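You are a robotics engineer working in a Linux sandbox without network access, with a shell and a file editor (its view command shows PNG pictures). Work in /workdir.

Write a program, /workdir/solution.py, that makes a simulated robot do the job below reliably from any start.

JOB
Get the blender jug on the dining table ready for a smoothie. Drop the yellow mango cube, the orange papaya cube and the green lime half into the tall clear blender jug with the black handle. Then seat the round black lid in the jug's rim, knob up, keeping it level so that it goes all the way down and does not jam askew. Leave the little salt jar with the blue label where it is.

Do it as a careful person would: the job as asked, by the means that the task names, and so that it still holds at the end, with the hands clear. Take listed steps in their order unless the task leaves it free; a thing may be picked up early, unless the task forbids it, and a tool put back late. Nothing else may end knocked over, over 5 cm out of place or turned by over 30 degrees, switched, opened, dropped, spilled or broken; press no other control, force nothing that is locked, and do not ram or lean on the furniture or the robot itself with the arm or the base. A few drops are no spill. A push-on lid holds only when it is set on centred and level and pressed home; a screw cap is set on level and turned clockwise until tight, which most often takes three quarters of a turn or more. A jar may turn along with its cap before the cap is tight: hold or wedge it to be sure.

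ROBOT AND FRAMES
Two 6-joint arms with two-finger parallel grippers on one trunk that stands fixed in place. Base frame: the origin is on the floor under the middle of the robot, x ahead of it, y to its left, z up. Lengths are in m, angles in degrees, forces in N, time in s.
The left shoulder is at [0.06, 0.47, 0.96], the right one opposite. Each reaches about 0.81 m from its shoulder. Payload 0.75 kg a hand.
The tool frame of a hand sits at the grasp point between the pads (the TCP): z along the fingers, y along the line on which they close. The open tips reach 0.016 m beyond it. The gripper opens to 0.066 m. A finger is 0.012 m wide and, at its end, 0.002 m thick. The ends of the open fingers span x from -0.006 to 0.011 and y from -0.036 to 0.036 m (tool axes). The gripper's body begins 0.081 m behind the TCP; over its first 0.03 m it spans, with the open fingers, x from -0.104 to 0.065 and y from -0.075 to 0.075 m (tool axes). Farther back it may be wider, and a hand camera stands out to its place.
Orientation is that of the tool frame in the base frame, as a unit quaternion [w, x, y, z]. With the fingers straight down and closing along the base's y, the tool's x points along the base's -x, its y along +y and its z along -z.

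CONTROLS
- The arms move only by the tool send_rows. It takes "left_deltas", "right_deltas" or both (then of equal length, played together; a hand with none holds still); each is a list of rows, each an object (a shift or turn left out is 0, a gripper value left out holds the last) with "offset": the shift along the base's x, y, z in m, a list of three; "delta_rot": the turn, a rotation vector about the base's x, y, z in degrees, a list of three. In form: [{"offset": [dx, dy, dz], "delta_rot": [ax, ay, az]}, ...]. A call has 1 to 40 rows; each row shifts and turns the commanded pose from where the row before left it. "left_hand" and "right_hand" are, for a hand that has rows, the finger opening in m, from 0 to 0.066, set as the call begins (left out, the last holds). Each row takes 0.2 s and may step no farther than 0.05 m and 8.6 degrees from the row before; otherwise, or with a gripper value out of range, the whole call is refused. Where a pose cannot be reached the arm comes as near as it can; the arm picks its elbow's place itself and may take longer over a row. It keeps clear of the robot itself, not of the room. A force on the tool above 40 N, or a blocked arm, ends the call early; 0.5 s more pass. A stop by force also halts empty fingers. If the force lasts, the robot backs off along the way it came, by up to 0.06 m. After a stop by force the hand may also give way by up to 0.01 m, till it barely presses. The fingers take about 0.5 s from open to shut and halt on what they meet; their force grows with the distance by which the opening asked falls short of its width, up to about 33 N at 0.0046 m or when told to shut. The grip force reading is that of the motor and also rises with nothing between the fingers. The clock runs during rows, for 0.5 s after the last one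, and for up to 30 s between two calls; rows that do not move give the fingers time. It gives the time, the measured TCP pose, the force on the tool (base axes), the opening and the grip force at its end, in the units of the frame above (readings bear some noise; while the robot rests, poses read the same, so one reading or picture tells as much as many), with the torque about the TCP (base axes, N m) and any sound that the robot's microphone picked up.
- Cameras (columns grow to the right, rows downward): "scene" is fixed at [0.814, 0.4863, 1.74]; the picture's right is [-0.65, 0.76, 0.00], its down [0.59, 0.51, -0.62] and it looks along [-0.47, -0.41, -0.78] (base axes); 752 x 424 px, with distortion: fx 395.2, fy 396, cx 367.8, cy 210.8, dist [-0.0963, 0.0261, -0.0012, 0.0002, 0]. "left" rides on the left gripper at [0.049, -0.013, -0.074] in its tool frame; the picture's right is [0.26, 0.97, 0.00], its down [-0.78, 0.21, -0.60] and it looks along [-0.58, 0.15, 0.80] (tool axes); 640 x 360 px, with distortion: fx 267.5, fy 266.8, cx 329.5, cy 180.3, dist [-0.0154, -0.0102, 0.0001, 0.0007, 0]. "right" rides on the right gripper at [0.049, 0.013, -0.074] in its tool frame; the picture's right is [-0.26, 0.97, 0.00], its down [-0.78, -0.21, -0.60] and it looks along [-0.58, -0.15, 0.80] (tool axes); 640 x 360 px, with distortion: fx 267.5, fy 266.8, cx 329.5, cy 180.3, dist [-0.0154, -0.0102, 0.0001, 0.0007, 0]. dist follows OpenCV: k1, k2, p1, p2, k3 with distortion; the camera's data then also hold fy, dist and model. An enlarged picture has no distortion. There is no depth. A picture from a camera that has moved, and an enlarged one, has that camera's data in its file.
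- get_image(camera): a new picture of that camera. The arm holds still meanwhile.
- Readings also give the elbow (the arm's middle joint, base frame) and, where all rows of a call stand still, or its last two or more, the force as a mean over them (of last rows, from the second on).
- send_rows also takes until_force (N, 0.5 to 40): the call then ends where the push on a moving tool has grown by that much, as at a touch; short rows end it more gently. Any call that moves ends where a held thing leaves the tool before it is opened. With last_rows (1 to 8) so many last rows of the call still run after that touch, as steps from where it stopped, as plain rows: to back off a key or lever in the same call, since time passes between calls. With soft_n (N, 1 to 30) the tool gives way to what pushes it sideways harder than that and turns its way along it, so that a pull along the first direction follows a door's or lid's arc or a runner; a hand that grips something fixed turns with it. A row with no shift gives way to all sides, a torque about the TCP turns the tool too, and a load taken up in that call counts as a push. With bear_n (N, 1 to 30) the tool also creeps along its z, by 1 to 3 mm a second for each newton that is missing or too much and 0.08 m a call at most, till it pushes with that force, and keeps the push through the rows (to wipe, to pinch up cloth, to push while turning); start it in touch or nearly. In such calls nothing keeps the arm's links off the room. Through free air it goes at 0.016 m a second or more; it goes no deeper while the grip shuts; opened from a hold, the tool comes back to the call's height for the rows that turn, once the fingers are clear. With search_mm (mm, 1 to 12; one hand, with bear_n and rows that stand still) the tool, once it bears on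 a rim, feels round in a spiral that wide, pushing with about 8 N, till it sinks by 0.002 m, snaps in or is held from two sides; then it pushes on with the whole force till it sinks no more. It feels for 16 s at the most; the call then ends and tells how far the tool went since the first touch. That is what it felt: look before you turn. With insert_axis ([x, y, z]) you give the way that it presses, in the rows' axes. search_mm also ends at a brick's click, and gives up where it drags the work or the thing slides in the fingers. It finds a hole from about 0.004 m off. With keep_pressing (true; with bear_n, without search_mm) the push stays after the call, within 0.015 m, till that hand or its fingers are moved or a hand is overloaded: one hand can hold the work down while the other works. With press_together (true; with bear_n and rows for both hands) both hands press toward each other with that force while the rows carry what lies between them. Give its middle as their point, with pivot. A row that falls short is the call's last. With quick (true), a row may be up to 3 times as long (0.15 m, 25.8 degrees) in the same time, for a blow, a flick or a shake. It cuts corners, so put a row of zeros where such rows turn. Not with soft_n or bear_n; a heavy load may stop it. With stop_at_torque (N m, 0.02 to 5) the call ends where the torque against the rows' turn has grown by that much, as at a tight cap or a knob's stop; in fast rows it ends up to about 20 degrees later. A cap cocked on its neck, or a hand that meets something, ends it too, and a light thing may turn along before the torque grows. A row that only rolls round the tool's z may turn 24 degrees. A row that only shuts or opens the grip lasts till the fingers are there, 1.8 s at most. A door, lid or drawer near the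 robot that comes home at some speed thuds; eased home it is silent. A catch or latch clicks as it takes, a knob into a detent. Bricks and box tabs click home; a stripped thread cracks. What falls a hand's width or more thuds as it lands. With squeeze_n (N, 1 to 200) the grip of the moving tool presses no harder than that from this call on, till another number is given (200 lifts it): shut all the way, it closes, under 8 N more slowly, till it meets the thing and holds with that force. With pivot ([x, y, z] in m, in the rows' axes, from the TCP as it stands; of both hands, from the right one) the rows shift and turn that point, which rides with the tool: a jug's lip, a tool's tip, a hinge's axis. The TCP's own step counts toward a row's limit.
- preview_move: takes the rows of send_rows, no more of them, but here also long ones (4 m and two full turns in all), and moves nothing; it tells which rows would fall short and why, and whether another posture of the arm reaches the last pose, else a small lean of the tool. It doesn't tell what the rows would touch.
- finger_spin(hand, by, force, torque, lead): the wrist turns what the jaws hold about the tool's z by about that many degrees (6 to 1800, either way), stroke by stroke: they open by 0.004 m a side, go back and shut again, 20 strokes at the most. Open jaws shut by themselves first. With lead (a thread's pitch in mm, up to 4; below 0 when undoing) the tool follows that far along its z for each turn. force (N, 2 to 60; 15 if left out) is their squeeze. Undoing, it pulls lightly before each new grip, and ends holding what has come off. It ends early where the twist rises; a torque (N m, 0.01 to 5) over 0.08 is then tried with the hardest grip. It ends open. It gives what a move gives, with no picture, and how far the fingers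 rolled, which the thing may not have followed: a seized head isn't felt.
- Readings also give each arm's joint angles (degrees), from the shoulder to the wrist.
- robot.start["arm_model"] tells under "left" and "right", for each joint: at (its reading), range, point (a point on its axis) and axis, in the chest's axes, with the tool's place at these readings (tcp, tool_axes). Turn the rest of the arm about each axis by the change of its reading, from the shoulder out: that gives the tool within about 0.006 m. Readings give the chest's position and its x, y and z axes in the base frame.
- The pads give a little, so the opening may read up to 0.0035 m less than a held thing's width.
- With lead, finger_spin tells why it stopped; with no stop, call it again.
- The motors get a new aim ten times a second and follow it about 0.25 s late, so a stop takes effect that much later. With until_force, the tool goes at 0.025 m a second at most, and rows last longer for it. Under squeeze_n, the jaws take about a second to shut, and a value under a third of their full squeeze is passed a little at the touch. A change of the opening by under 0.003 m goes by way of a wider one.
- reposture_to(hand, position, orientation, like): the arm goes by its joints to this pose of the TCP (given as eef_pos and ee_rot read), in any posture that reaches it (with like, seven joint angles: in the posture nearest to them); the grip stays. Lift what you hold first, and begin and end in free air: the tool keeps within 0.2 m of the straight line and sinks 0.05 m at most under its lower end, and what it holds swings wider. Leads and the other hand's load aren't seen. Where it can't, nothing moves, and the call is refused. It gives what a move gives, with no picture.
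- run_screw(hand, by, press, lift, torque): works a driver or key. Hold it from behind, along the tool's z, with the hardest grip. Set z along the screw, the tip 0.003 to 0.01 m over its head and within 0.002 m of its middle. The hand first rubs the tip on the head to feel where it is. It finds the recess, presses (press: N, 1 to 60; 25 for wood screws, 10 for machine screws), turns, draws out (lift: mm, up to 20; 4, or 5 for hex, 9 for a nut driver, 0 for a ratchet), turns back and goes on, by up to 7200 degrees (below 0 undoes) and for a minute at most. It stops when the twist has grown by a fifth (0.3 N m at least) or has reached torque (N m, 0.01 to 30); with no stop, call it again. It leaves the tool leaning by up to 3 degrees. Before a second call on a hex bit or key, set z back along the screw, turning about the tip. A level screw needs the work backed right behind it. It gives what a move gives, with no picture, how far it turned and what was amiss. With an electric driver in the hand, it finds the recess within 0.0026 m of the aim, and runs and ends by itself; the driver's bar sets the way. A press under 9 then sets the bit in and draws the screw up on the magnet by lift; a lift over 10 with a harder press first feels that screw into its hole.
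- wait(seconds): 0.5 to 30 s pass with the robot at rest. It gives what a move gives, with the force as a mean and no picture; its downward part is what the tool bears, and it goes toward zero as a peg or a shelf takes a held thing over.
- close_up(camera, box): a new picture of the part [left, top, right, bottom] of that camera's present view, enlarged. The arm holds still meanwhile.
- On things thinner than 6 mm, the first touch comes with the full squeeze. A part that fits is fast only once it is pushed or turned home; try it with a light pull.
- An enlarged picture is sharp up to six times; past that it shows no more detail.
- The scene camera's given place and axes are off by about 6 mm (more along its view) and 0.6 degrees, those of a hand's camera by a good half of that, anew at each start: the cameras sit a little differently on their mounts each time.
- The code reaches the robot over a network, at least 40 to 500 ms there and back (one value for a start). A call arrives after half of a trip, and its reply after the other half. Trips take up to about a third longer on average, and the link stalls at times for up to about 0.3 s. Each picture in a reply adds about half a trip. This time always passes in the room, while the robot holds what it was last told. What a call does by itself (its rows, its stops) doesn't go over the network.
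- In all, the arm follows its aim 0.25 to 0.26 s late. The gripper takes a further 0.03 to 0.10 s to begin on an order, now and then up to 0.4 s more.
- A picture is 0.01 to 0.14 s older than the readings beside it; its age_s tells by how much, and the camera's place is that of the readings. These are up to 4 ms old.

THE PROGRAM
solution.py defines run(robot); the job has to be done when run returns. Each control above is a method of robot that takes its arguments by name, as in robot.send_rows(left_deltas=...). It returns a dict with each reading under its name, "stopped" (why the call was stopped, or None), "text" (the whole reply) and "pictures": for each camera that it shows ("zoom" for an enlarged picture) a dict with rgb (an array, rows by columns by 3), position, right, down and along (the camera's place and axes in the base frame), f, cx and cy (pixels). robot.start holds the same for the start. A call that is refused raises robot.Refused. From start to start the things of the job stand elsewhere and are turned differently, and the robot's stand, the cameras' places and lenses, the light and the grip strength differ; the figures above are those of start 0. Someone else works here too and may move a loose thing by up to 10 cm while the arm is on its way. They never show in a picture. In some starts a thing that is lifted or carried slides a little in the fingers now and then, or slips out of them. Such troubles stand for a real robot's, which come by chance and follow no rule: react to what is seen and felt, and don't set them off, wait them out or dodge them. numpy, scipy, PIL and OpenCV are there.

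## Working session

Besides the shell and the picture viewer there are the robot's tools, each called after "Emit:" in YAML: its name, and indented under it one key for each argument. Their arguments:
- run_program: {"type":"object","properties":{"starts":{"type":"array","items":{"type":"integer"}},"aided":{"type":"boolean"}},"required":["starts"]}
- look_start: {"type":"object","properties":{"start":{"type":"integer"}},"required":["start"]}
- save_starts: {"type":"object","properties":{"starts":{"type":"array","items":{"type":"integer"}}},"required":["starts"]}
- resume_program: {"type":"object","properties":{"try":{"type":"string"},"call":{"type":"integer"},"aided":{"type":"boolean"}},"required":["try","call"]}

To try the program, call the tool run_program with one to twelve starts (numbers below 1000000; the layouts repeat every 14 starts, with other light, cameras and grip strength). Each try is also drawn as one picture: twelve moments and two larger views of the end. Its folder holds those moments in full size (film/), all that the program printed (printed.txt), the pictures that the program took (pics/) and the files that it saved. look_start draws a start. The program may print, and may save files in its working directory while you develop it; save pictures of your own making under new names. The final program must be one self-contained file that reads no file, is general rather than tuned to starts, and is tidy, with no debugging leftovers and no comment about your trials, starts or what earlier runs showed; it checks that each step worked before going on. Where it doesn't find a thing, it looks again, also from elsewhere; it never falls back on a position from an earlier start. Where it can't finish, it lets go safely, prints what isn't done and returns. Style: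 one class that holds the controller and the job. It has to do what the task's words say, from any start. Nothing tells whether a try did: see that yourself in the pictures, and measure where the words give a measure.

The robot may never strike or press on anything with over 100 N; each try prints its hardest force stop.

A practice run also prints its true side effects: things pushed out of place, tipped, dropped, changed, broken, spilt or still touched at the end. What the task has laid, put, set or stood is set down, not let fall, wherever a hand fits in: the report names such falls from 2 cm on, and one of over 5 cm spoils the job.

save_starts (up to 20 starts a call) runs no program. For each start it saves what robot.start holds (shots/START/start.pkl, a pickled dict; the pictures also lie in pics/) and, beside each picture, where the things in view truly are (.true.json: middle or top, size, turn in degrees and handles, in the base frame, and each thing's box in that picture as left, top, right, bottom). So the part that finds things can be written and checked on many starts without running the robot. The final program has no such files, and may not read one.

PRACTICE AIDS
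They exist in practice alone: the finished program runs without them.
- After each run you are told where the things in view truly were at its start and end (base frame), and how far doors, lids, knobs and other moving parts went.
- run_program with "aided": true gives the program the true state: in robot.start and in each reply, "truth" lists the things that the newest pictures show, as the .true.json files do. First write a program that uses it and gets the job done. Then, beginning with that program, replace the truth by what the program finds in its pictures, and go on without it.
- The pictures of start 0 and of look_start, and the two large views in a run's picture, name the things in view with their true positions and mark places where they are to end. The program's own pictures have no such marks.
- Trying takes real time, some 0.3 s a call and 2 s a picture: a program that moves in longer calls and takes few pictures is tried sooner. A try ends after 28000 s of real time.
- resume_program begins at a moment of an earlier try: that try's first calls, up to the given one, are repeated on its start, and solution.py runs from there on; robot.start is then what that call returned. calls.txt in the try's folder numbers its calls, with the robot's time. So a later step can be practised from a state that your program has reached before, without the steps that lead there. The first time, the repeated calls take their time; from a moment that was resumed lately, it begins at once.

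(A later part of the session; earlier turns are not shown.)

```bash
cd /workdir && ls && ls runs dev src && cat dev/tail.py && cat dev/build.sh && wc -l src/*
```

```text
dev
pics
runs
shots
solution.py
src
start0
dev:
base.py
build.sh
calib_finger.py
calib_finger2.py
calib_shape.py
cam.py
data.py
ed.py
explore1.py
explore2.py
explore3.py
explore4.py
fric.py
lib.py
show.py
t1.py
t10.py
t2.py
t3.py
t4.py
t5.py
t6.py
t7.py
t8.py
t9.py
tail.py

runs:
002_start0
003_start7
004_start7
008_start1
008_start10
008_start13
008_start24
008_start27
008_start3
008_start35
008_start42
008_start43
008_start48
008_start6
008_start60
009_start0
010_start0
010_start7

src:
a_head.py
b_shapes.py
c_vision.py
d_find.py
e_arm.py
f_job.py


# ======================= development tracing (not part of the final program)
import pickle as _pk, time as _time
np.set_printoptions(linewidth=220, suppress=True, precision=4)
class _Rec:
    def __init__(s, robot):
        s.r, s.start, s.Refused, s.log, s.T, s.n, s.np = robot, robot.start, robot.Refused, [], {}, 0, 0
        s.keep('start', {}, robot.start)
    def keep(s, name, kw, r):
        q = dict(r)
        if q.get('pictures'):
            q['pictures'] = {c: dict(p, rgb=None) for c, p in q['pictures'].items()}
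            s.np += 1
        s.log.append((name, kw, q))
        for t in r.get('truth') or []: s.T[t['name'].split()[-1] if 'blender' in t['name'] else t['name'].split()[0]] = t
    def __getattr__(s, name):
        def call(**kw):
            r = getattr(s.r, name)(**kw); s.n += 1; s.keep(name, kw, r)
            if r.get('stopped'): print(f'   !! call {s.n} STOPPED', r['stopped'][:150])
            if r.get('heard'): print(f'   .. call {s.n} heard', r['heard'])
            return r
        return call
def _true(job, name):
    t = job.robot.T.get(name)
    if t is None: return None
    c = np.array(t['centre'], float)
    if name == 'jug': c -= 0.0253 * level_direction(t['yaw'] * DEG)
    c[2] = t['foot_top_z'][0] if name != 'lid' else c[2] - .0195
    return c
def _mm(v): return '(' + ' '.join(f'{1e3*x:.1f}' for x in v) + ')'
def _dg(v): return '(' + ' '.join(f'{x/DEG:.1f}' for x in v) + ')'
def _wrap(name, fmt):
    f = getattr(SmoothieJob, name)
    def g(self, *a, **k):
        n0 = self.robot.n; r = f(self, *a, **k); text = fmt(self, r, n0, *a, **k)
        if text: print(f'[{self.robot.n:3d} t{self.state["time"]:5.1f}] {name} {text}')
        return r
    setattr(SmoothieJob, name, g)
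def _err(j, n, p):
    t = _true(j, n); return _mm(p[:3] - t) if t is not None else _mm(p[:3])
_last = [None]
def _bf(*a, _f=best_fit):
    r = _f(*a); _last.append(r); return r
best_fit = _bf
def _mv(j, r, n0, h, goal, tol=.006, *a, **k):
    if goal is None: return f'{h[0]} NO GOAL'
    e = j.pose(h)[0] - tool_pose(h, goal)[0]
    if not r or j.robot.n - n0 > 3 or np.linalg.norm(e) > tol: return f'{h[0]} ok={r} calls {j.robot.n-n0} at {_mm(j.pose(h)[0])} err {_mm(e)}'
_wrap('move', _mv)
_wrap('survey', lambda j, r, n0, *a: (' '.join(f'{n}{_err(j,n,p)}' for n, p in j.things.items()) + f' shift {_mm(j.scene_shift)} h{len(j.handle)}' if a else '') + (f' LOST {j.lost}' if j.lost else ''))
_wrap('find', lambda j, r, n0, n, *a, **k: f'{n} -> {r} calls {j.robot.n-n0} in_jug {j.in_jug}' if not r or j.robot.n - n0 > 2 else '')
def _lc(j, r, n0, h, n, sp):
    if r is None: return f'{h[0]} {n} NOT SEEN {_last[-1].share:.2f} {_last[-1].found}'
    p, R = j.pose(h); old = j.things[n]; j.things[n] = r; m = (j.grasp_point(n, R) - p) @ R; j.things[n] = old
    return f'{h[0]} {n} tilt {np.arccos(min(1,-R[2,2]))/DEG:.0f} in tool {_mm(m)} vs true {_err(j,n,r)} lean/yaw {_dg(r[3:])} share {max(f.share for f in _last[-(1 if n=="lid" else 2 if n=="lime" else 3):]):.2f}'
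_wrap('look_closely', _lc)
_wrap('grip', lambda j, r, n0, h, n: f'{n} -> {r} width {j.state[h+"_gripper_width"]}')
_wrap('release', lambda j, r, n0, h: f'{h[0]} at {_mm(j.pose(h)[0])} tilt {np.arccos(-j.pose(h)[1][2,2])/DEG:.0f} jug est {_err(j,"jug",j.things["jug"])} shift {_mm(j.scene_shift)}')
_wrap('put_down', lambda j, r, n0, *a: f'-> {r}')
_wrap('take', lambda j, r, n0, h, n, t: '' if r else f'{n} FAILED')
_wrap('post_watcher', lambda j, r, n0, h: ' '.join(f'{c} {_err(j,"jug",p)} {_dg(p[3:5])}' for c, p in j.jug_seen_by.items()) + ' ' + ' '.join(f'{f.share:.2f}/{f.found}' for f in _last[-2:]))
_parts = []
def _mi(j, r, n0, c, *a):
    _parts.append(f'{c[0]} ' + ('None' if r is None else f'{_mm(r[0][:3])}{_dg(r[0][3:])}') + ' ' + ' '.join(f'{f.share:.2f}/{f.found}' for f in _last[-2:]))
_wrap('measure_in', _mi)
def _ml(j, r, n0, *a):
    t = f' TRUE {_mm(_true(j,"lid")-_true(j,"jug")-SEAT)} tilt {j.robot.T["lid"]["tilt"]}' if 'lid' in j.robot.T else ''
    s = ('None' if r is None else f'{_mm(r[:3])}{_dg(r[3:])}') + t + ' | ' + ' | '.join(_parts); _parts.clear(); return s
_wrap('measure_lid', _ml)
_wrap('line_up_lid', lambda j, r, n0, h: '' if r else 'FAILED')
_wrap('press_lid_home', lambda j, r, n0, h: f'-> {r}')
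def run(robot):
    rec = _Rec(robot)
    try:
        job = SmoothieJob(rec); job.run(); print('pictures', rec.np, 'calls', rec.n, 'time', job.state['time'])
    finally:
        if not hasattr(robot, 'replay'): _pk.dump(rec.log, open('log.pkl', 'wb'))
#!/bin/bash
cd /workdir; cat src/[a-y]_*.py > solution.py
[ "$1" = final ] || cat dev/tail.py >> solution.py
python3 -m py_compile solution.py && wc -l solution.py; rm -rf __pycache__
   22 src/a_head.py
   38 src/b_shapes.py
  203 src/c_vision.py
  131 src/d_find.py
  106 src/e_arm.py
  742 src/f_job.py
 1242 total
```

```bash
cd /workdir && cat src/a_head.py src/b_shapes.py src/c_vision.py
```

```text
"""Drops mango, papaya and lime into the blender jug and seats its lid.

The scene camera finds the things. Every grasp is then steered by the hand's
own camera, and the lid is steered into the rim by the other hand's camera and
the scene camera, each of which measures the lid against the jug in one picture.
Lengths are in metres and angles in radians.
"""
import collections
import heapq
import itertools

import cv2
import numpy as np
from scipy.spatial.transform import Rotation

DEG = np.pi / 180
UP = np.array([0.0, 0.0, 1.0])
HANDS = ("left", "right")
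OTHER = {"left": "right", "right": "left"}
FRUITS = ("mango", "papaya", "lime")
HUES = {"mango": (27, 62), "papaya": (4, 27), "lime": (70, 135)}  # degrees, with the table taken as grey


# ---------------------------------------------------------------- shapes

def lathe(*profile, steps=72):
    """Points of a round part, from (radius, height) pairs."""
    a = np.arange(steps) * 2 * np.pi / steps
    return np.vstack([np.c_[r * np.cos(a), r * np.sin(a), np.full(steps, z)] for r, z in profile])


def rounded_box(size, radius):
    """Points of a box with round edges that stands on the origin."""
    ball = np.array([d for d in itertools.product((-1, 0, 1), repeat=3) if any(d)], float)
    ball *= radius / np.linalg.norm(ball, axis=1)[:, None]
    corners = np.array(list(itertools.product((-1, 1), repeat=3))) * (np.array(size) / 2 - radius)
    return (corners[:, None] + ball).reshape(-1, 3) + UP * size[2] / 2


TABLE = 0.82  # nominal height; every close look measures it anew
WORK_AREA = np.array([[0.21, -0.45], [0.85, 0.58]])  # the part of the table that the arms can serve
JUG_HEIGHT, JUG_RADIUS, FOOT_HEIGHT = 0.205, 0.0692, 0.0326
PLUG_DEPTH, LID_RADIUS, KNOB_MIDDLE, KNOB_WIDTH = 0.012, 0.0731, 0.032, 0.050
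JAR_HEIGHT, JAR_RADIUS = 0.085, 0.022
CUBES = [rounded_box(np.roll((0.028, 0.025, 0.022), k), 0.003) for k in range(3)]  # on each of its faces
DOME = lathe(*[(0.027 * np.cos(a), 0.027 * np.sin(a)) for a in np.arange(0, 90, 10) * DEG], steps=36)
DOMES = [DOME, DOME * (1, 1, -1) + UP * 0.027]  # cut side down and up
JAR_BODY = lathe(*[(0.016, z) for z in (0.015, 0.025, 0.035, 0.045, 0.055)], steps=12)
FOOT = lathe((0.0505, 0.0), (0.0505, FOOT_HEIGHT))
GLASS = lathe((0.0508, FOOT_HEIGHT), (0.061, 0.058), (JUG_RADIUS, JUG_HEIGHT))
RIM = lathe((0.069, JUG_HEIGHT))
HANDLE = np.array([(0.078, 0.177), (0.09, 0.177), (0.103, 0.173), (0.11, 0.16), (0.11, 0.145), (0.11, 0.13),
                   (0.11, 0.115), (0.108, 0.1), (0.098, 0.088), (0.086, 0.082), (0.074, 0.078)])  # radius, height
LID = [lathe((0.0611, 0.0), (0.0611, PLUG_DEPTH)),
       lathe((0.072, PLUG_DEPTH), (LID_RADIUS, 0.0175), (LID_RADIUS, 0.0213), (0.0723, 0.0229), (0.025, 0.027)),
       lathe((0.025, 0.027), (0.025, 0.035), (0.022, 0.038))]

# A finger's outline as its hand's camera sees it, in the tool frame; y counts outward from the pad.
FINGER = np.array([(-0.0164, 0.0041, -0.03), (-0.001, 0.0, 0.015), (0.0085, 0.0, 0.015),
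                   (0.0085, 0.002, 0.015), (0.0176, 0.0218, -0.03)])

# ---------------------------------------------------------------- pictures

def unit(v):
    return v / np.linalg.norm(v, axis=-1, keepdims=True)


def turn(rotation_vector):
    return Rotation.from_rotvec(rotation_vector).as_matrix()


def place(pose, points):
    """Points of a shape in the base frame. A pose is a position, a lean about x and y, and a yaw."""
    return points @ (turn([pose[3], pose[4], 0]) @ turn(UP * pose[5])).T + pose[:3]


def upright(position, yaw=0.0):
    return np.array([*position, 0.0, 0.0, yaw])


def make_view(picture):
    """A picture with its camera. 'hidden' marks the pixels that the robot itself covers."""
    u, _, v = np.linalg.svd(np.array([picture["right"], picture["down"], picture["along"]], float).T)
    rgb = np.asarray(picture["rgb"], np.float32)
    return {"rgb": rgb, "origin": np.array(picture["position"], float), "axes": u @ v,
            "f": np.array([picture["f"], picture.get("fy", picture["f"])], float),
            "centre": np.array([picture["cx"], picture["cy"]], float),
            "dist": np.array(picture.get("dist", np.zeros(5)), float),
            "log": np.log(cv2.GaussianBlur(rgb, (0, 0), 0.8) + 20),
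            "hidden": np.zeros(rgb.shape[:2], np.uint8)}


def depth(view, points):
    return (points - view["origin"]) @ view["axes"][:, 2]


def project(view, points):
    p = (points - view["origin"]) @ view["axes"]
    x, y = np.moveaxis(p[..., :2] / np.maximum(p[..., 2:], 1e-3), -1, 0)
    k1, k2, p1, p2, k3 = view["dist"]
    r2 = np.minimum(x * x + y * y, 2.5)
    radial = 1 + r2 * (k1 + r2 * (k2 + r2 * k3))
    xy = np.clip(x * y, -1.5, 1.5)
    bent = np.stack([x * radial + 2 * p1 * xy + p2 * (r2 + 2 * np.minimum(x * x, r2)),
                     y * radial + 2 * p2 * xy + p1 * (r2 + 2 * np.minimum(y * y, r2))], -1)
    return bent * view["f"] + view["centre"]


def sight_line(view, pixel):
    normalised = ((np.array(pixel, float) - view["centre"]) / view["f"]).reshape(1, 1, 2)
    return unit(view["axes"] @ [*cv2.undistortPoints(normalised, np.eye(3), view["dist"]).ravel(), 1.0])


def on_level(view, pixel, height):
    """Where a pixel's line of sight meets a level plane, or None."""
    line = sight_line(view, pixel)
    return view["origin"] + line * (height - view["origin"][2]) / line[2] if line[2] < -0.05 else None


def pixel_size(view, point):
    return max(depth(view, point), 0.03) / view["f"][0]


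def sample(image, pixels):
    """Interpolated values at an array of rows by columns of pixel places."""
    return cv2.remap(image, np.clip(pixels, -1e4, 1e4).astype(np.float32), None, cv2.INTER_LINEAR,
                     borderMode=cv2.BORDER_REPLICATE)


def visible(view, pixels, border=2):
    height, width = view["hidden"].shape
    u, v = np.moveaxis(np.rint(np.clip(pixels, -1e4, 1e4)).astype(int), -1, 0)
    inside = (u >= border) & (u < width - border) & (v >= border) & (v < height - border)
    return inside & (view["hidden"][np.clip(v, 0, height - 1), np.clip(u, 0, width - 1)] == 0)


def paint(view, mask, points, grow=0):
    """Fills the convex outline of the points into the mask."""
    points = points[depth(view, points) > 0.005]
    if len(points) >= 3:
        hull = cv2.convexHull(np.clip(project(view, points), -5000, 5000).astype(np.int32))
        cv2.fillConvexPoly(mask, hull, 1)
        if grow:
            cv2.polylines(mask, [hull], True, 1, 2 * int(grow) + 1)
    return mask


def outline(view, parts, pose, count):
    """Points of a shape that lie on its outline in the view, and the outward directions in the picture."""
    hulls = []
    for part in parts:
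        part = part[depth(view, place(pose, part)) > 0.005]
        if len(part) >= 3:
            seen = (place(pose, part) - view["origin"]) @ view["axes"]
            ring = part[cv2.convexHull((1e3 * seen[:, :2] / seen[:, 2:]).astype(np.float32), returnPoints=False)[:, 0]]
            hulls.append((ring, project(view, place(pose, ring))))
    points, normals = [np.zeros((0, 3))], [np.zeros((0, 2))]
    for i, (ring, pixels) in enumerate(hulls):
        sides = np.roll(pixels, -1, 0) - pixels
        lengths = np.clip(np.linalg.norm(sides, axis=1), 1e-6, view["rgb"].shape[0])
        at = np.interp((np.arange(count) + 0.5) / count * lengths.sum(), np.r_[0, np.cumsum(lengths)],
                       np.arange(len(ring) + 1))
        side = at.astype(int)
        on_ring = ring[side] + (np.roll(ring, -1, 0) - ring)[side] * (at - side)[:, None]
        free = np.ones(count, bool)
        for _, other in hulls[:i] + hulls[i + 1:]:
            other = other.astype(np.float32)
            free &= [cv2.pointPolygonTest(other, tuple(p), False) < 0 for p in project(view, place(pose, on_ring))]
        points.append(on_ring[free])
        normals.append(unit(sides[side][free] @ [[0, -1], [1, 0]] + 1e-9))
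    return np.vstack(points), np.vstack(normals)


def edge_strength(view, kind, pixels, normals, reach):
    """How well each place along each normal shows an edge of that kind, from 0 to about 1."""
    steps = np.arange(-reach - 1, reach + 2)
    along = normals @ [[0, 1], [-1, 0]]
    spots = pixels[:, None] + steps[:, None] * normals[:, None]
    spread = (-4, -2, 0, 2, 4) if kind == "faint" else (-1, 0, 1)
    profile = np.mean([sample(view["log"], spots + k * along[:, None]) for k in spread], axis=0)
    slope = profile[:, 2:] - profile[:, :-2]
    if kind == "black":
        strength = slope.mean(-1) / 0.25
    elif kind == "glossy":  # black, but it may mirror a window
        strength = np.hypot(np.maximum(slope.mean(-1) / 0.25, -slope.mean(-1) / 0.4),
                            np.maximum(slope[..., 0] - slope[..., 2], 0) / 0.1)
    elif kind == "faint":
        strength = np.hypot(slope.mean(-1) / 0.06, (slope[..., 0] - slope[..., 1]) / 0.025)
    else:
        strength = (slope[..., 2] - slope[..., 1 if kind == "lime" else 0]) / 0.3
    return np.log1p(np.maximum(strength, 0)) * visible(view, spots[:, 1:-1])


def fit_edges(view, edges, pose, sigma, reach):
    """Refines a pose till the shape's edges lie on the picture's.

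    edges(pose) lists (kind, points, normals); sigma is the prior spread of each number of the pose and
    reach the farthest that an edge is sought, in pixels. Gives the pose, its covariance and, for each
    group of edges, how many of its points are in view and how many of those found their edge.
    """
    prior, pose = np.array(pose, float), np.array(pose, float)
    stiffness = np.diag(1 / np.square(sigma))
    covariance, support = np.linalg.inv(stiffness), []
    for span in np.rint(np.geomspace(max(reach, 4), 3, 5)).astype(int):
        groups = edges(pose)
        points, normals = (np.vstack([g[k] for g in groups]) for k in (1, 2))
        group = np.repeat(np.arange(len(groups)), [len(g[1]) for g in groups])
        pixels = project(view, place(pose, points))
        shown = visible(view, pixels)
        if shown.sum() < 8:
            return pose, np.linalg.inv(stiffness), [(0, 0)] * len(groups)
        strength = np.vstack([edge_strength(view, g[0], pixels[group == i], g[2], span)
                              for i, g in enumerate(groups) if len(g[1])])
        jacobian = np.stack([((project(view, place(pose + 1e-5 * e, points)) - pixels) * normals).sum(1) / 1e-5
                             for e in np.eye(6)], 1)
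        before, middle, after = strength[:, :-2], strength[:, 1:-1], strength[:, 2:]
        peak = (middle >= before) & (middle > after) & (middle > 0.15) & shown[:, None]
        offsets = np.arange(1 - span, span) + (after - before) / np.maximum(2 * (2 * middle - before - after), 1e-6)
        step, rows = np.zeros(6), np.arange(len(points))
        for width in np.geomspace(span * 0.7, max(span * 0.25, 1.0), 4):
            miss = offsets - (jacobian @ step)[:, None]
            best = np.argmax(peak * middle / (1 + (miss / width) ** 2), axis=1)
            weight = peak[rows, best] * np.minimum(middle[rows, best], 1) / (1 + (miss[rows, best] / width) ** 2) ** 2
            weighted = jacobian.T * weight / (2 * width) ** 2
            covariance = np.linalg.inv(weighted @ jacobian + stiffness)
            step = covariance @ (weighted @ np.where(weight > 0, offsets[rows, best], 0) + stiffness @ (prior - pose))
        pose += step
        found = peak[rows, best] & (np.abs(miss[rows, best]) < 1.5) & (middle[rows, best] > 0.3)
        support = [(int(shown[group == i].sum()), int(found[group == i].sum())) for i in range(len(groups))]
    return pose, covariance, support


def lid_edges(view, with_knob=False):
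    def edges(pose):
        groups = [("glossy", *outline(view, LID, pose, 120))]
        return groups + [("faint", *outline(view, LID[2:], pose, 40))] if with_knob else groups
    return edges


def jug_edges(view):
    return lambda pose: [("black", *outline(view, [FOOT], pose, 60)), ("faint", *outline(view, [GLASS], pose, 120)),
                         ("faint", *outline(view, [RIM], pose, 60))]


def fruit_edges(view, name, shape):
    return lambda pose: [(name, *outline(view, [shape], pose, 60))]


def finger_outline(side, opening):
    return (FINGER + (0, opening / 2, 0)) * (1, side, 1)


def finger_edges(view, opening):
    """The fingers' edges, for a view whose camera is given in the tool frame."""
    groups = []
    for side in (1, -1):
        corners = finger_outline(side, opening)
        for k, count in ((0, 14), (1, 5), (3, 14)):
            edge = corners[k + 1] - corners[k]
            points = corners[k] + np.linspace(0.12, 0.88, count)[:, None] * edge
            along = project(view, points + 0.01 * edge) - project(view, points)
            groups.append(("black", points, unit(along @ [[0, -1], [1, 0]]) * side))
    return lambda pose: groups
```

```bash
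cd /workdir && cat src/d_find.py src/e_arm.py
```

```text
# ---------------------------------------------------------------- finding things

Fit = collections.namedtuple("Fit", "pose covariance share found")  # share and number of edge points found


def in_work_area(points):
    return np.all((points[..., :2] > WORK_AREA[0]) & (points[..., :2] < WORK_AREA[1]), axis=-1)


def table_colour(view):
    """The table's colour in this picture, or None where too little of it shows."""
    height, width = view["hidden"].shape
    pixels = np.stack(np.meshgrid(np.arange(4, width, 8), np.arange(4, height, 8)), -1).reshape(-1, 2)
    lines = np.c_[(pixels - view["centre"]) / view["f"], np.ones(len(pixels))] @ view["axes"].T
    hits = view["origin"] + lines * (TABLE - view["origin"][2]) / np.minimum(lines[:, 2:], -1e-3)
    pixels = pixels[in_work_area(hits) & visible(view, pixels)]
    if len(pixels) < 40:
        return None
    colours = view["rgb"][pixels[:, 1], pixels[:, 0]]
    low, high = np.percentile(colours.sum(1), [40, 85])
    return np.median(colours[(colours.sum(1) >= low) & (colours.sum(1) <= high)], axis=0) + 1


def is_salt_cap(view, relative, pixel, brightness):
    """Whether a yellow patch is the salt jar's cap: that is duller than the mango, and has blue and white under it."""
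    top = on_level(view, pixel, TABLE + JAR_HEIGHT)
    if top is None:
        return False
    pixels = project(view, JAR_BODY + [*top[:2], TABLE])
    red, _, blue = sample(relative, pixels[None])[0].T
    shown = visible(view, pixels)
    label = shown & ((blue > 1.5 * red) & (blue > 0.5) | (blue > red) & (blue > 1.45))
    bluish = ~shown | (blue > 1.15 * red) & (blue > 0.45)
    return label.mean() > 0.15 or (bluish.mean() > 0.12 and brightness < 1.33)


def colour_patches(view, least_saturation=0.5):
    """The names and middles of the coloured things in the work area, the largest first."""
    table = table_colour(view)
    if table is None:
        return []
    relative = (cv2.GaussianBlur(view["rgb"], (0, 0), 0.7) / table).astype(np.float32)
    hue, saturation, value = cv2.split(cv2.cvtColor(relative, cv2.COLOR_RGB2HSV))
    patches = []
    for colour, (low, high) in HUES.items():
        vivid = (saturation > least_saturation) & (value > 0.33)
        if colour == "lime":  # its cut side is pale
            vivid |= (saturation > 0.17) & (value > 1.25)
        mask = (vivid & (hue > low) & (hue <= high)).astype(np.uint8)
        count, labels, stats, middles = cv2.connectedComponentsWithStats(
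            cv2.morphologyEx(mask, cv2.MORPH_OPEN, np.ones((3, 3))))
        for k in range(1, count):
            spot = on_level(view, middles[k], TABLE + 0.011)
            if spot is None:
                continue
            area = stats[k, cv2.CC_STAT_AREA] * pixel_size(view, spot) ** 2 * depth(view, spot) / np.linalg.norm(spot - view["origin"])
            if not 1.5e-4 < area < 4e-3 or np.mean(saturation[labels == k] > least_saturation) < 0.05:
                continue
            name, brightness = colour, np.percentile(value[labels == k], 85)
            if colour == "mango" and is_salt_cap(view, relative, middles[k], brightness):
                name, spot = "salt", on_level(view, middles[k], TABLE + JAR_HEIGHT - 0.006)
            if in_work_area(spot) and brightness > (0.5 if name in ("lime", "salt") else 0.75):
                patches.append((area, name, spot))
    return [patch[1:] for patch in sorted(patches, key=lambda patch: -patch[0])]


def standing(point, yaw=0.0):
    """The pose of a thing that stands on the table under a point."""
    return upright([*point[:2], TABLE], yaw)


def is_in_jug(view, point, jug):
    """Whether the line of sight through a point passes the bottom of the jug's inside."""
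    line = point - view["origin"]
    inside = view["origin"] + line * (jug[2] + FOOT_HEIGHT + 0.015 - view["origin"][2]) / line[2]
    return np.linalg.norm(inside[:2] - jug[:2]) < 0.058


def dark_places(view, parts, area, count):
    """The places on the table, within the area, where a shape best covers something black."""
    grey = view["log"].mean(-1)
    shifts = np.array([(x, y, 0.0) for x in range(-6, 6) for y in range(-6, 6)]) * 0.01
    scores, spots = [], []
    for middle in itertools.product(*[np.arange(low + 0.06, high + 0.06, 0.12) for low, high in np.transpose(area)]):
        pose = upright([*middle, TABLE])
        if depth(view, pose[:3]) > 0.05:
            points, normals = outline(view, parts, pose, 40)
            pixels = project(view, place(pose, points) + shifts[:, None])
            across = normals * 0.008 / pixel_size(view, pose[:3])
            contrast = np.clip((sample(grey, pixels + across) - sample(grey, pixels - across)) / 0.4, -0.5, 1)
            scores.extend((contrast * visible(view, pixels)).mean(1))
            spots.extend(pose[:3] + shifts)
    best = []
    for k in np.argsort(scores)[::-1]:
        if len(best) == count or scores[k] < 0.1:
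            break
        if all(np.linalg.norm(spots[k] - other) > 0.025 for other in best):
            best.append(spots[k])
    return best


def best_fit(view, edges, guesses, sigma, reach):
    """The best supported fit from several first poses and from the neighbours of the best of them."""
    def fit_from(guess):
        pose, covariance, support = fit_edges(view, edges, guess, sigma, reach / pixel_size(view, guess[:3]))
        shown, found = np.sum(support, axis=0)
        return Fit(pose, covariance, found / (shown + 5), found)

    fits = sorted(map(fit_from, guesses), key=lambda fit: -fit.share * fit.found)
    if not fits:
        return Fit(None, None, 0.0, 0)
    if fits[0].share < 0.8:
        steps = [np.r_[np.cos(a), np.sin(a), np.zeros(4)] * reach for a in np.arange(0, 360, 60) * DEG]
        fits += [fit_from(fit.pose + step) for fit in fits[:2] for step in steps]
    return max(fits, key=lambda fit: fit.share * fit.found)


def handle_directions(view, pose):
    """The directions from the jug's axis in which the picture shows, or may hide, the black handle."""
    yaws = np.arange(0, 360, 6) * DEG
    points = np.stack([np.outer(np.cos(yaws), HANDLE[:, 0]), np.outer(np.sin(yaws), HANDLE[:, 0]),
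                       np.tile(HANDLE[:, 1], (len(yaws), 1))], -1)
    pixels = project(view, place(pose, points))
    across = unit(np.gradient(pixels, axis=1) + 1e-9) @ [[0, 1], [-1, 0]] / pixel_size(view, pose[:3])
    grey = view["log"].mean(-1)
    middle = np.min([sample(grey, pixels + k * across) for k in (-0.003, 0, 0.003)], axis=0)
    ridge = np.minimum(sample(grey, pixels + 0.016 * across), sample(grey, pixels - 0.016 * across)) - middle
    score = np.where(visible(view, pixels), np.clip(ridge / 0.3, 0, 1), 0.5).mean(1)
    return yaws[score > score.max() - 0.15] if score.max() > 0.4 else yaws


# ---------------------------------------------------------------- arms

SHOULDERS = {"left": np.array([0.06, 0.47, 0.96]), "right": np.array([0.06, -0.47, 0.96])}
UPPER_ARM, FOREARM, HAND = np.array([0.06, 0.0, 0.3]), 0.3, 0.1997
REACH = 0.596  # shoulder to wrist, short of the stretched arm
JOINT_LIMITS = np.array([[-110, -100, 15, -70, -100, -160], [110, 66, 172, 70, 121, 160]]) * DEG
LEVERS = np.array([0.55, 0.5, 0.35, 0.25, 0.25, 0.25])  # travel of the hand for each radian of a joint
# Reading less command of each joint after it has turned forward and backward; refined with every move.
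LAG = np.array([[-0.15, -0.6, -0.1, -0.15, -0.2, -0.15], [0.15, 1.4, 0.9, 0.15, 0.2, 0.15]]) * DEG
OPEN = 0.066
PADS = np.array([0.003, 0.0, 0.008])  # the middle between the fingertips, in the tool frame
# Balls (x, y, z, radius) in the tool frame that cover the fingers, their rail, the cameras and the motor.
HAND_BALLS = np.array(
    [(x, side * y, z, r) for side in (1, -1) for x, y, z, r in (
        (0.003, 0.035, 0.009, 0.008), (0.002, 0.04, -0.01, 0.014), (0.0, 0.047, -0.035, 0.022),
        (0.0, 0.05, -0.065, 0.026), (0.0, 0.052, -0.097, 0.027), (0.048, 0.01, -0.086, 0.019))]
    + [(0.02, 0.0, -0.105, 0.032), (-0.03, 0.0, -0.11, 0.036), (-0.072, 0.0, -0.11, 0.04),
       (0.0, 0.0, -0.145, 0.042), (0.0, 0.0, -0.19, 0.042)])


def tool_axes(azimuth, tilt):
    """Fingers tilted from straight down toward an azimuth, closing on a level line."""
    return Rotation.from_euler("ZY", [azimuth, np.pi - tilt]).as_matrix()


def bearing(hand, point):
    return np.arctan2(point[1] - SHOULDERS[hand][1], point[0] - SHOULDERS[hand][0])


def level_direction(azimuth):
    return np.array([np.cos(azimuth), np.sin(azimuth), 0.0])


def arm_frames(hand, joints):
    """Elbows, wrists, grasp points and tool axes for rows of joint angles."""
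    joints = np.atleast_2d(joints)
    elbow = SHOULDERS[hand] + Rotation.from_euler("ZY", joints[:, :2]).apply(UPPER_ARM)
    forearm = Rotation.from_euler("ZY", np.c_[joints[:, 0], joints[:, 1] + joints[:, 2]])
    wrist = elbow + forearm.apply(UP * FOREARM)
    axes = (forearm * Rotation.from_euler("ZYZ", joints[:, 3:])).as_matrix()
    return elbow, wrist, wrist + HAND * axes[:, :, 2], axes


def tool_pose(hand, joints):
    return [frames[0] for frames in arm_frames(hand, joints)[2:]]


def joint_angles(hand, position, axes, twist):
    """The joint angles for a tool pose, with the forearm's twist given."""
    wrist = position - HAND * axes[:, 2] - SHOULDERS[hand]
    upper, crook = np.linalg.norm(UPPER_ARM), np.arctan2(UPPER_ARM[0], UPPER_ARM[2])
    bend = np.arccos(np.clip((wrist @ wrist - upper ** 2 - FOREARM ** 2) / (2 * upper * FOREARM), -1, 1))
    lean = np.arctan2(np.hypot(*wrist[:2]), wrist[2]) - np.arctan2(np.sin(bend), upper / FOREARM + np.cos(bend))
    base = np.arctan2(wrist[1], wrist[0])
    rest = Rotation.from_euler("ZYZ", [base, lean + bend, twist]).as_matrix().T @ axes
    pitch = np.arctan2(rest[0, 2], rest[2, 2])
    rest = turn([0, -pitch, 0]) @ rest
    return np.array([base, lean - crook, bend + crook, twist, pitch, np.arctan2(rest[1, 0], rest[0, 0])])


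def reaching(hand, position, axes):
    """Joint angles that reach a pose within the limits and without twisting a straight wrist, or None."""
    if np.linalg.norm(position - HAND * axes[:, 2] - SHOULDERS[hand]) > REACH:
        return None
    joints = joint_angles(hand, position, axes, 0.0)
    ahead, aside, _ = Rotation.from_euler("ZY", [joints[0], joints[1] + joints[2]]).inv().apply(axes[:, 2])
    if abs(aside) > 0.002:
        if abs(ahead) < 0.2:
            return None
        joints = joint_angles(hand, position, axes, np.arctan(aside / ahead))
    return joints if np.all((joints > JOINT_LIMITS[0]) & (joints < JOINT_LIMITS[1])) else None


def reaching_upright(hand, position, least_tilt=0.0):
    """Joint angles that reach a place with the fingers tilted outward no more than need be, or None."""
    solutions = (reaching(hand, position, tool_axes(bearing(hand, position), tilt))
                 for tilt in np.arange(least_tilt, 88 * DEG, 2 * DEG))
    return next((joints for joints in solutions if joints is not None), None)


def arm_balls(hand, joints, load):
    """Middles and radii of the balls that cover an arm and its load, for rows of joint angles."""
    elbow, wrist, position, axes = arm_frames(hand, joints)
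    balls = np.vstack([HAND_BALLS, load])
    shares = np.linspace(0, 1, 7)[:-1, None]
    middles = [position[:, None] + balls[:, :3] @ axes.transpose(0, 2, 1),
               elbow[:, None] + shares * (wrist - elbow)[:, None],
               SHOULDERS[hand] + shares * (elbow - SHOULDERS[hand])[:, None]]
    return np.concatenate(middles, axis=1), np.r_[balls[:, 3], np.full(12, 0.042)]


def travel(change):
    """How far the hand goes, roughly, for changes of the joint angles."""
    return np.max(np.abs(change) * LEVERS, axis=-1)


def rows_between(hand, start, end):
    """Rows for send_rows that take the commanded pose from one set of joint angles to another."""
    for count in itertools.count(1):
        _, _, positions, axes = arm_frames(hand, np.linspace(start, end, count + 1))
        shifts = np.diff(positions, axis=0)
        turns = Rotation.from_matrix(axes[1:] @ axes[:-1].transpose(0, 2, 1)).as_rotvec(degrees=True)
        if np.linalg.norm(shifts, axis=1).max() < 0.048 and np.linalg.norm(turns, axis=1).max() < 8.4:
            return [{"offset": shift.tolist(), "delta_rot": rotation.tolist()} for shift, rotation in zip(shifts, turns)]
```

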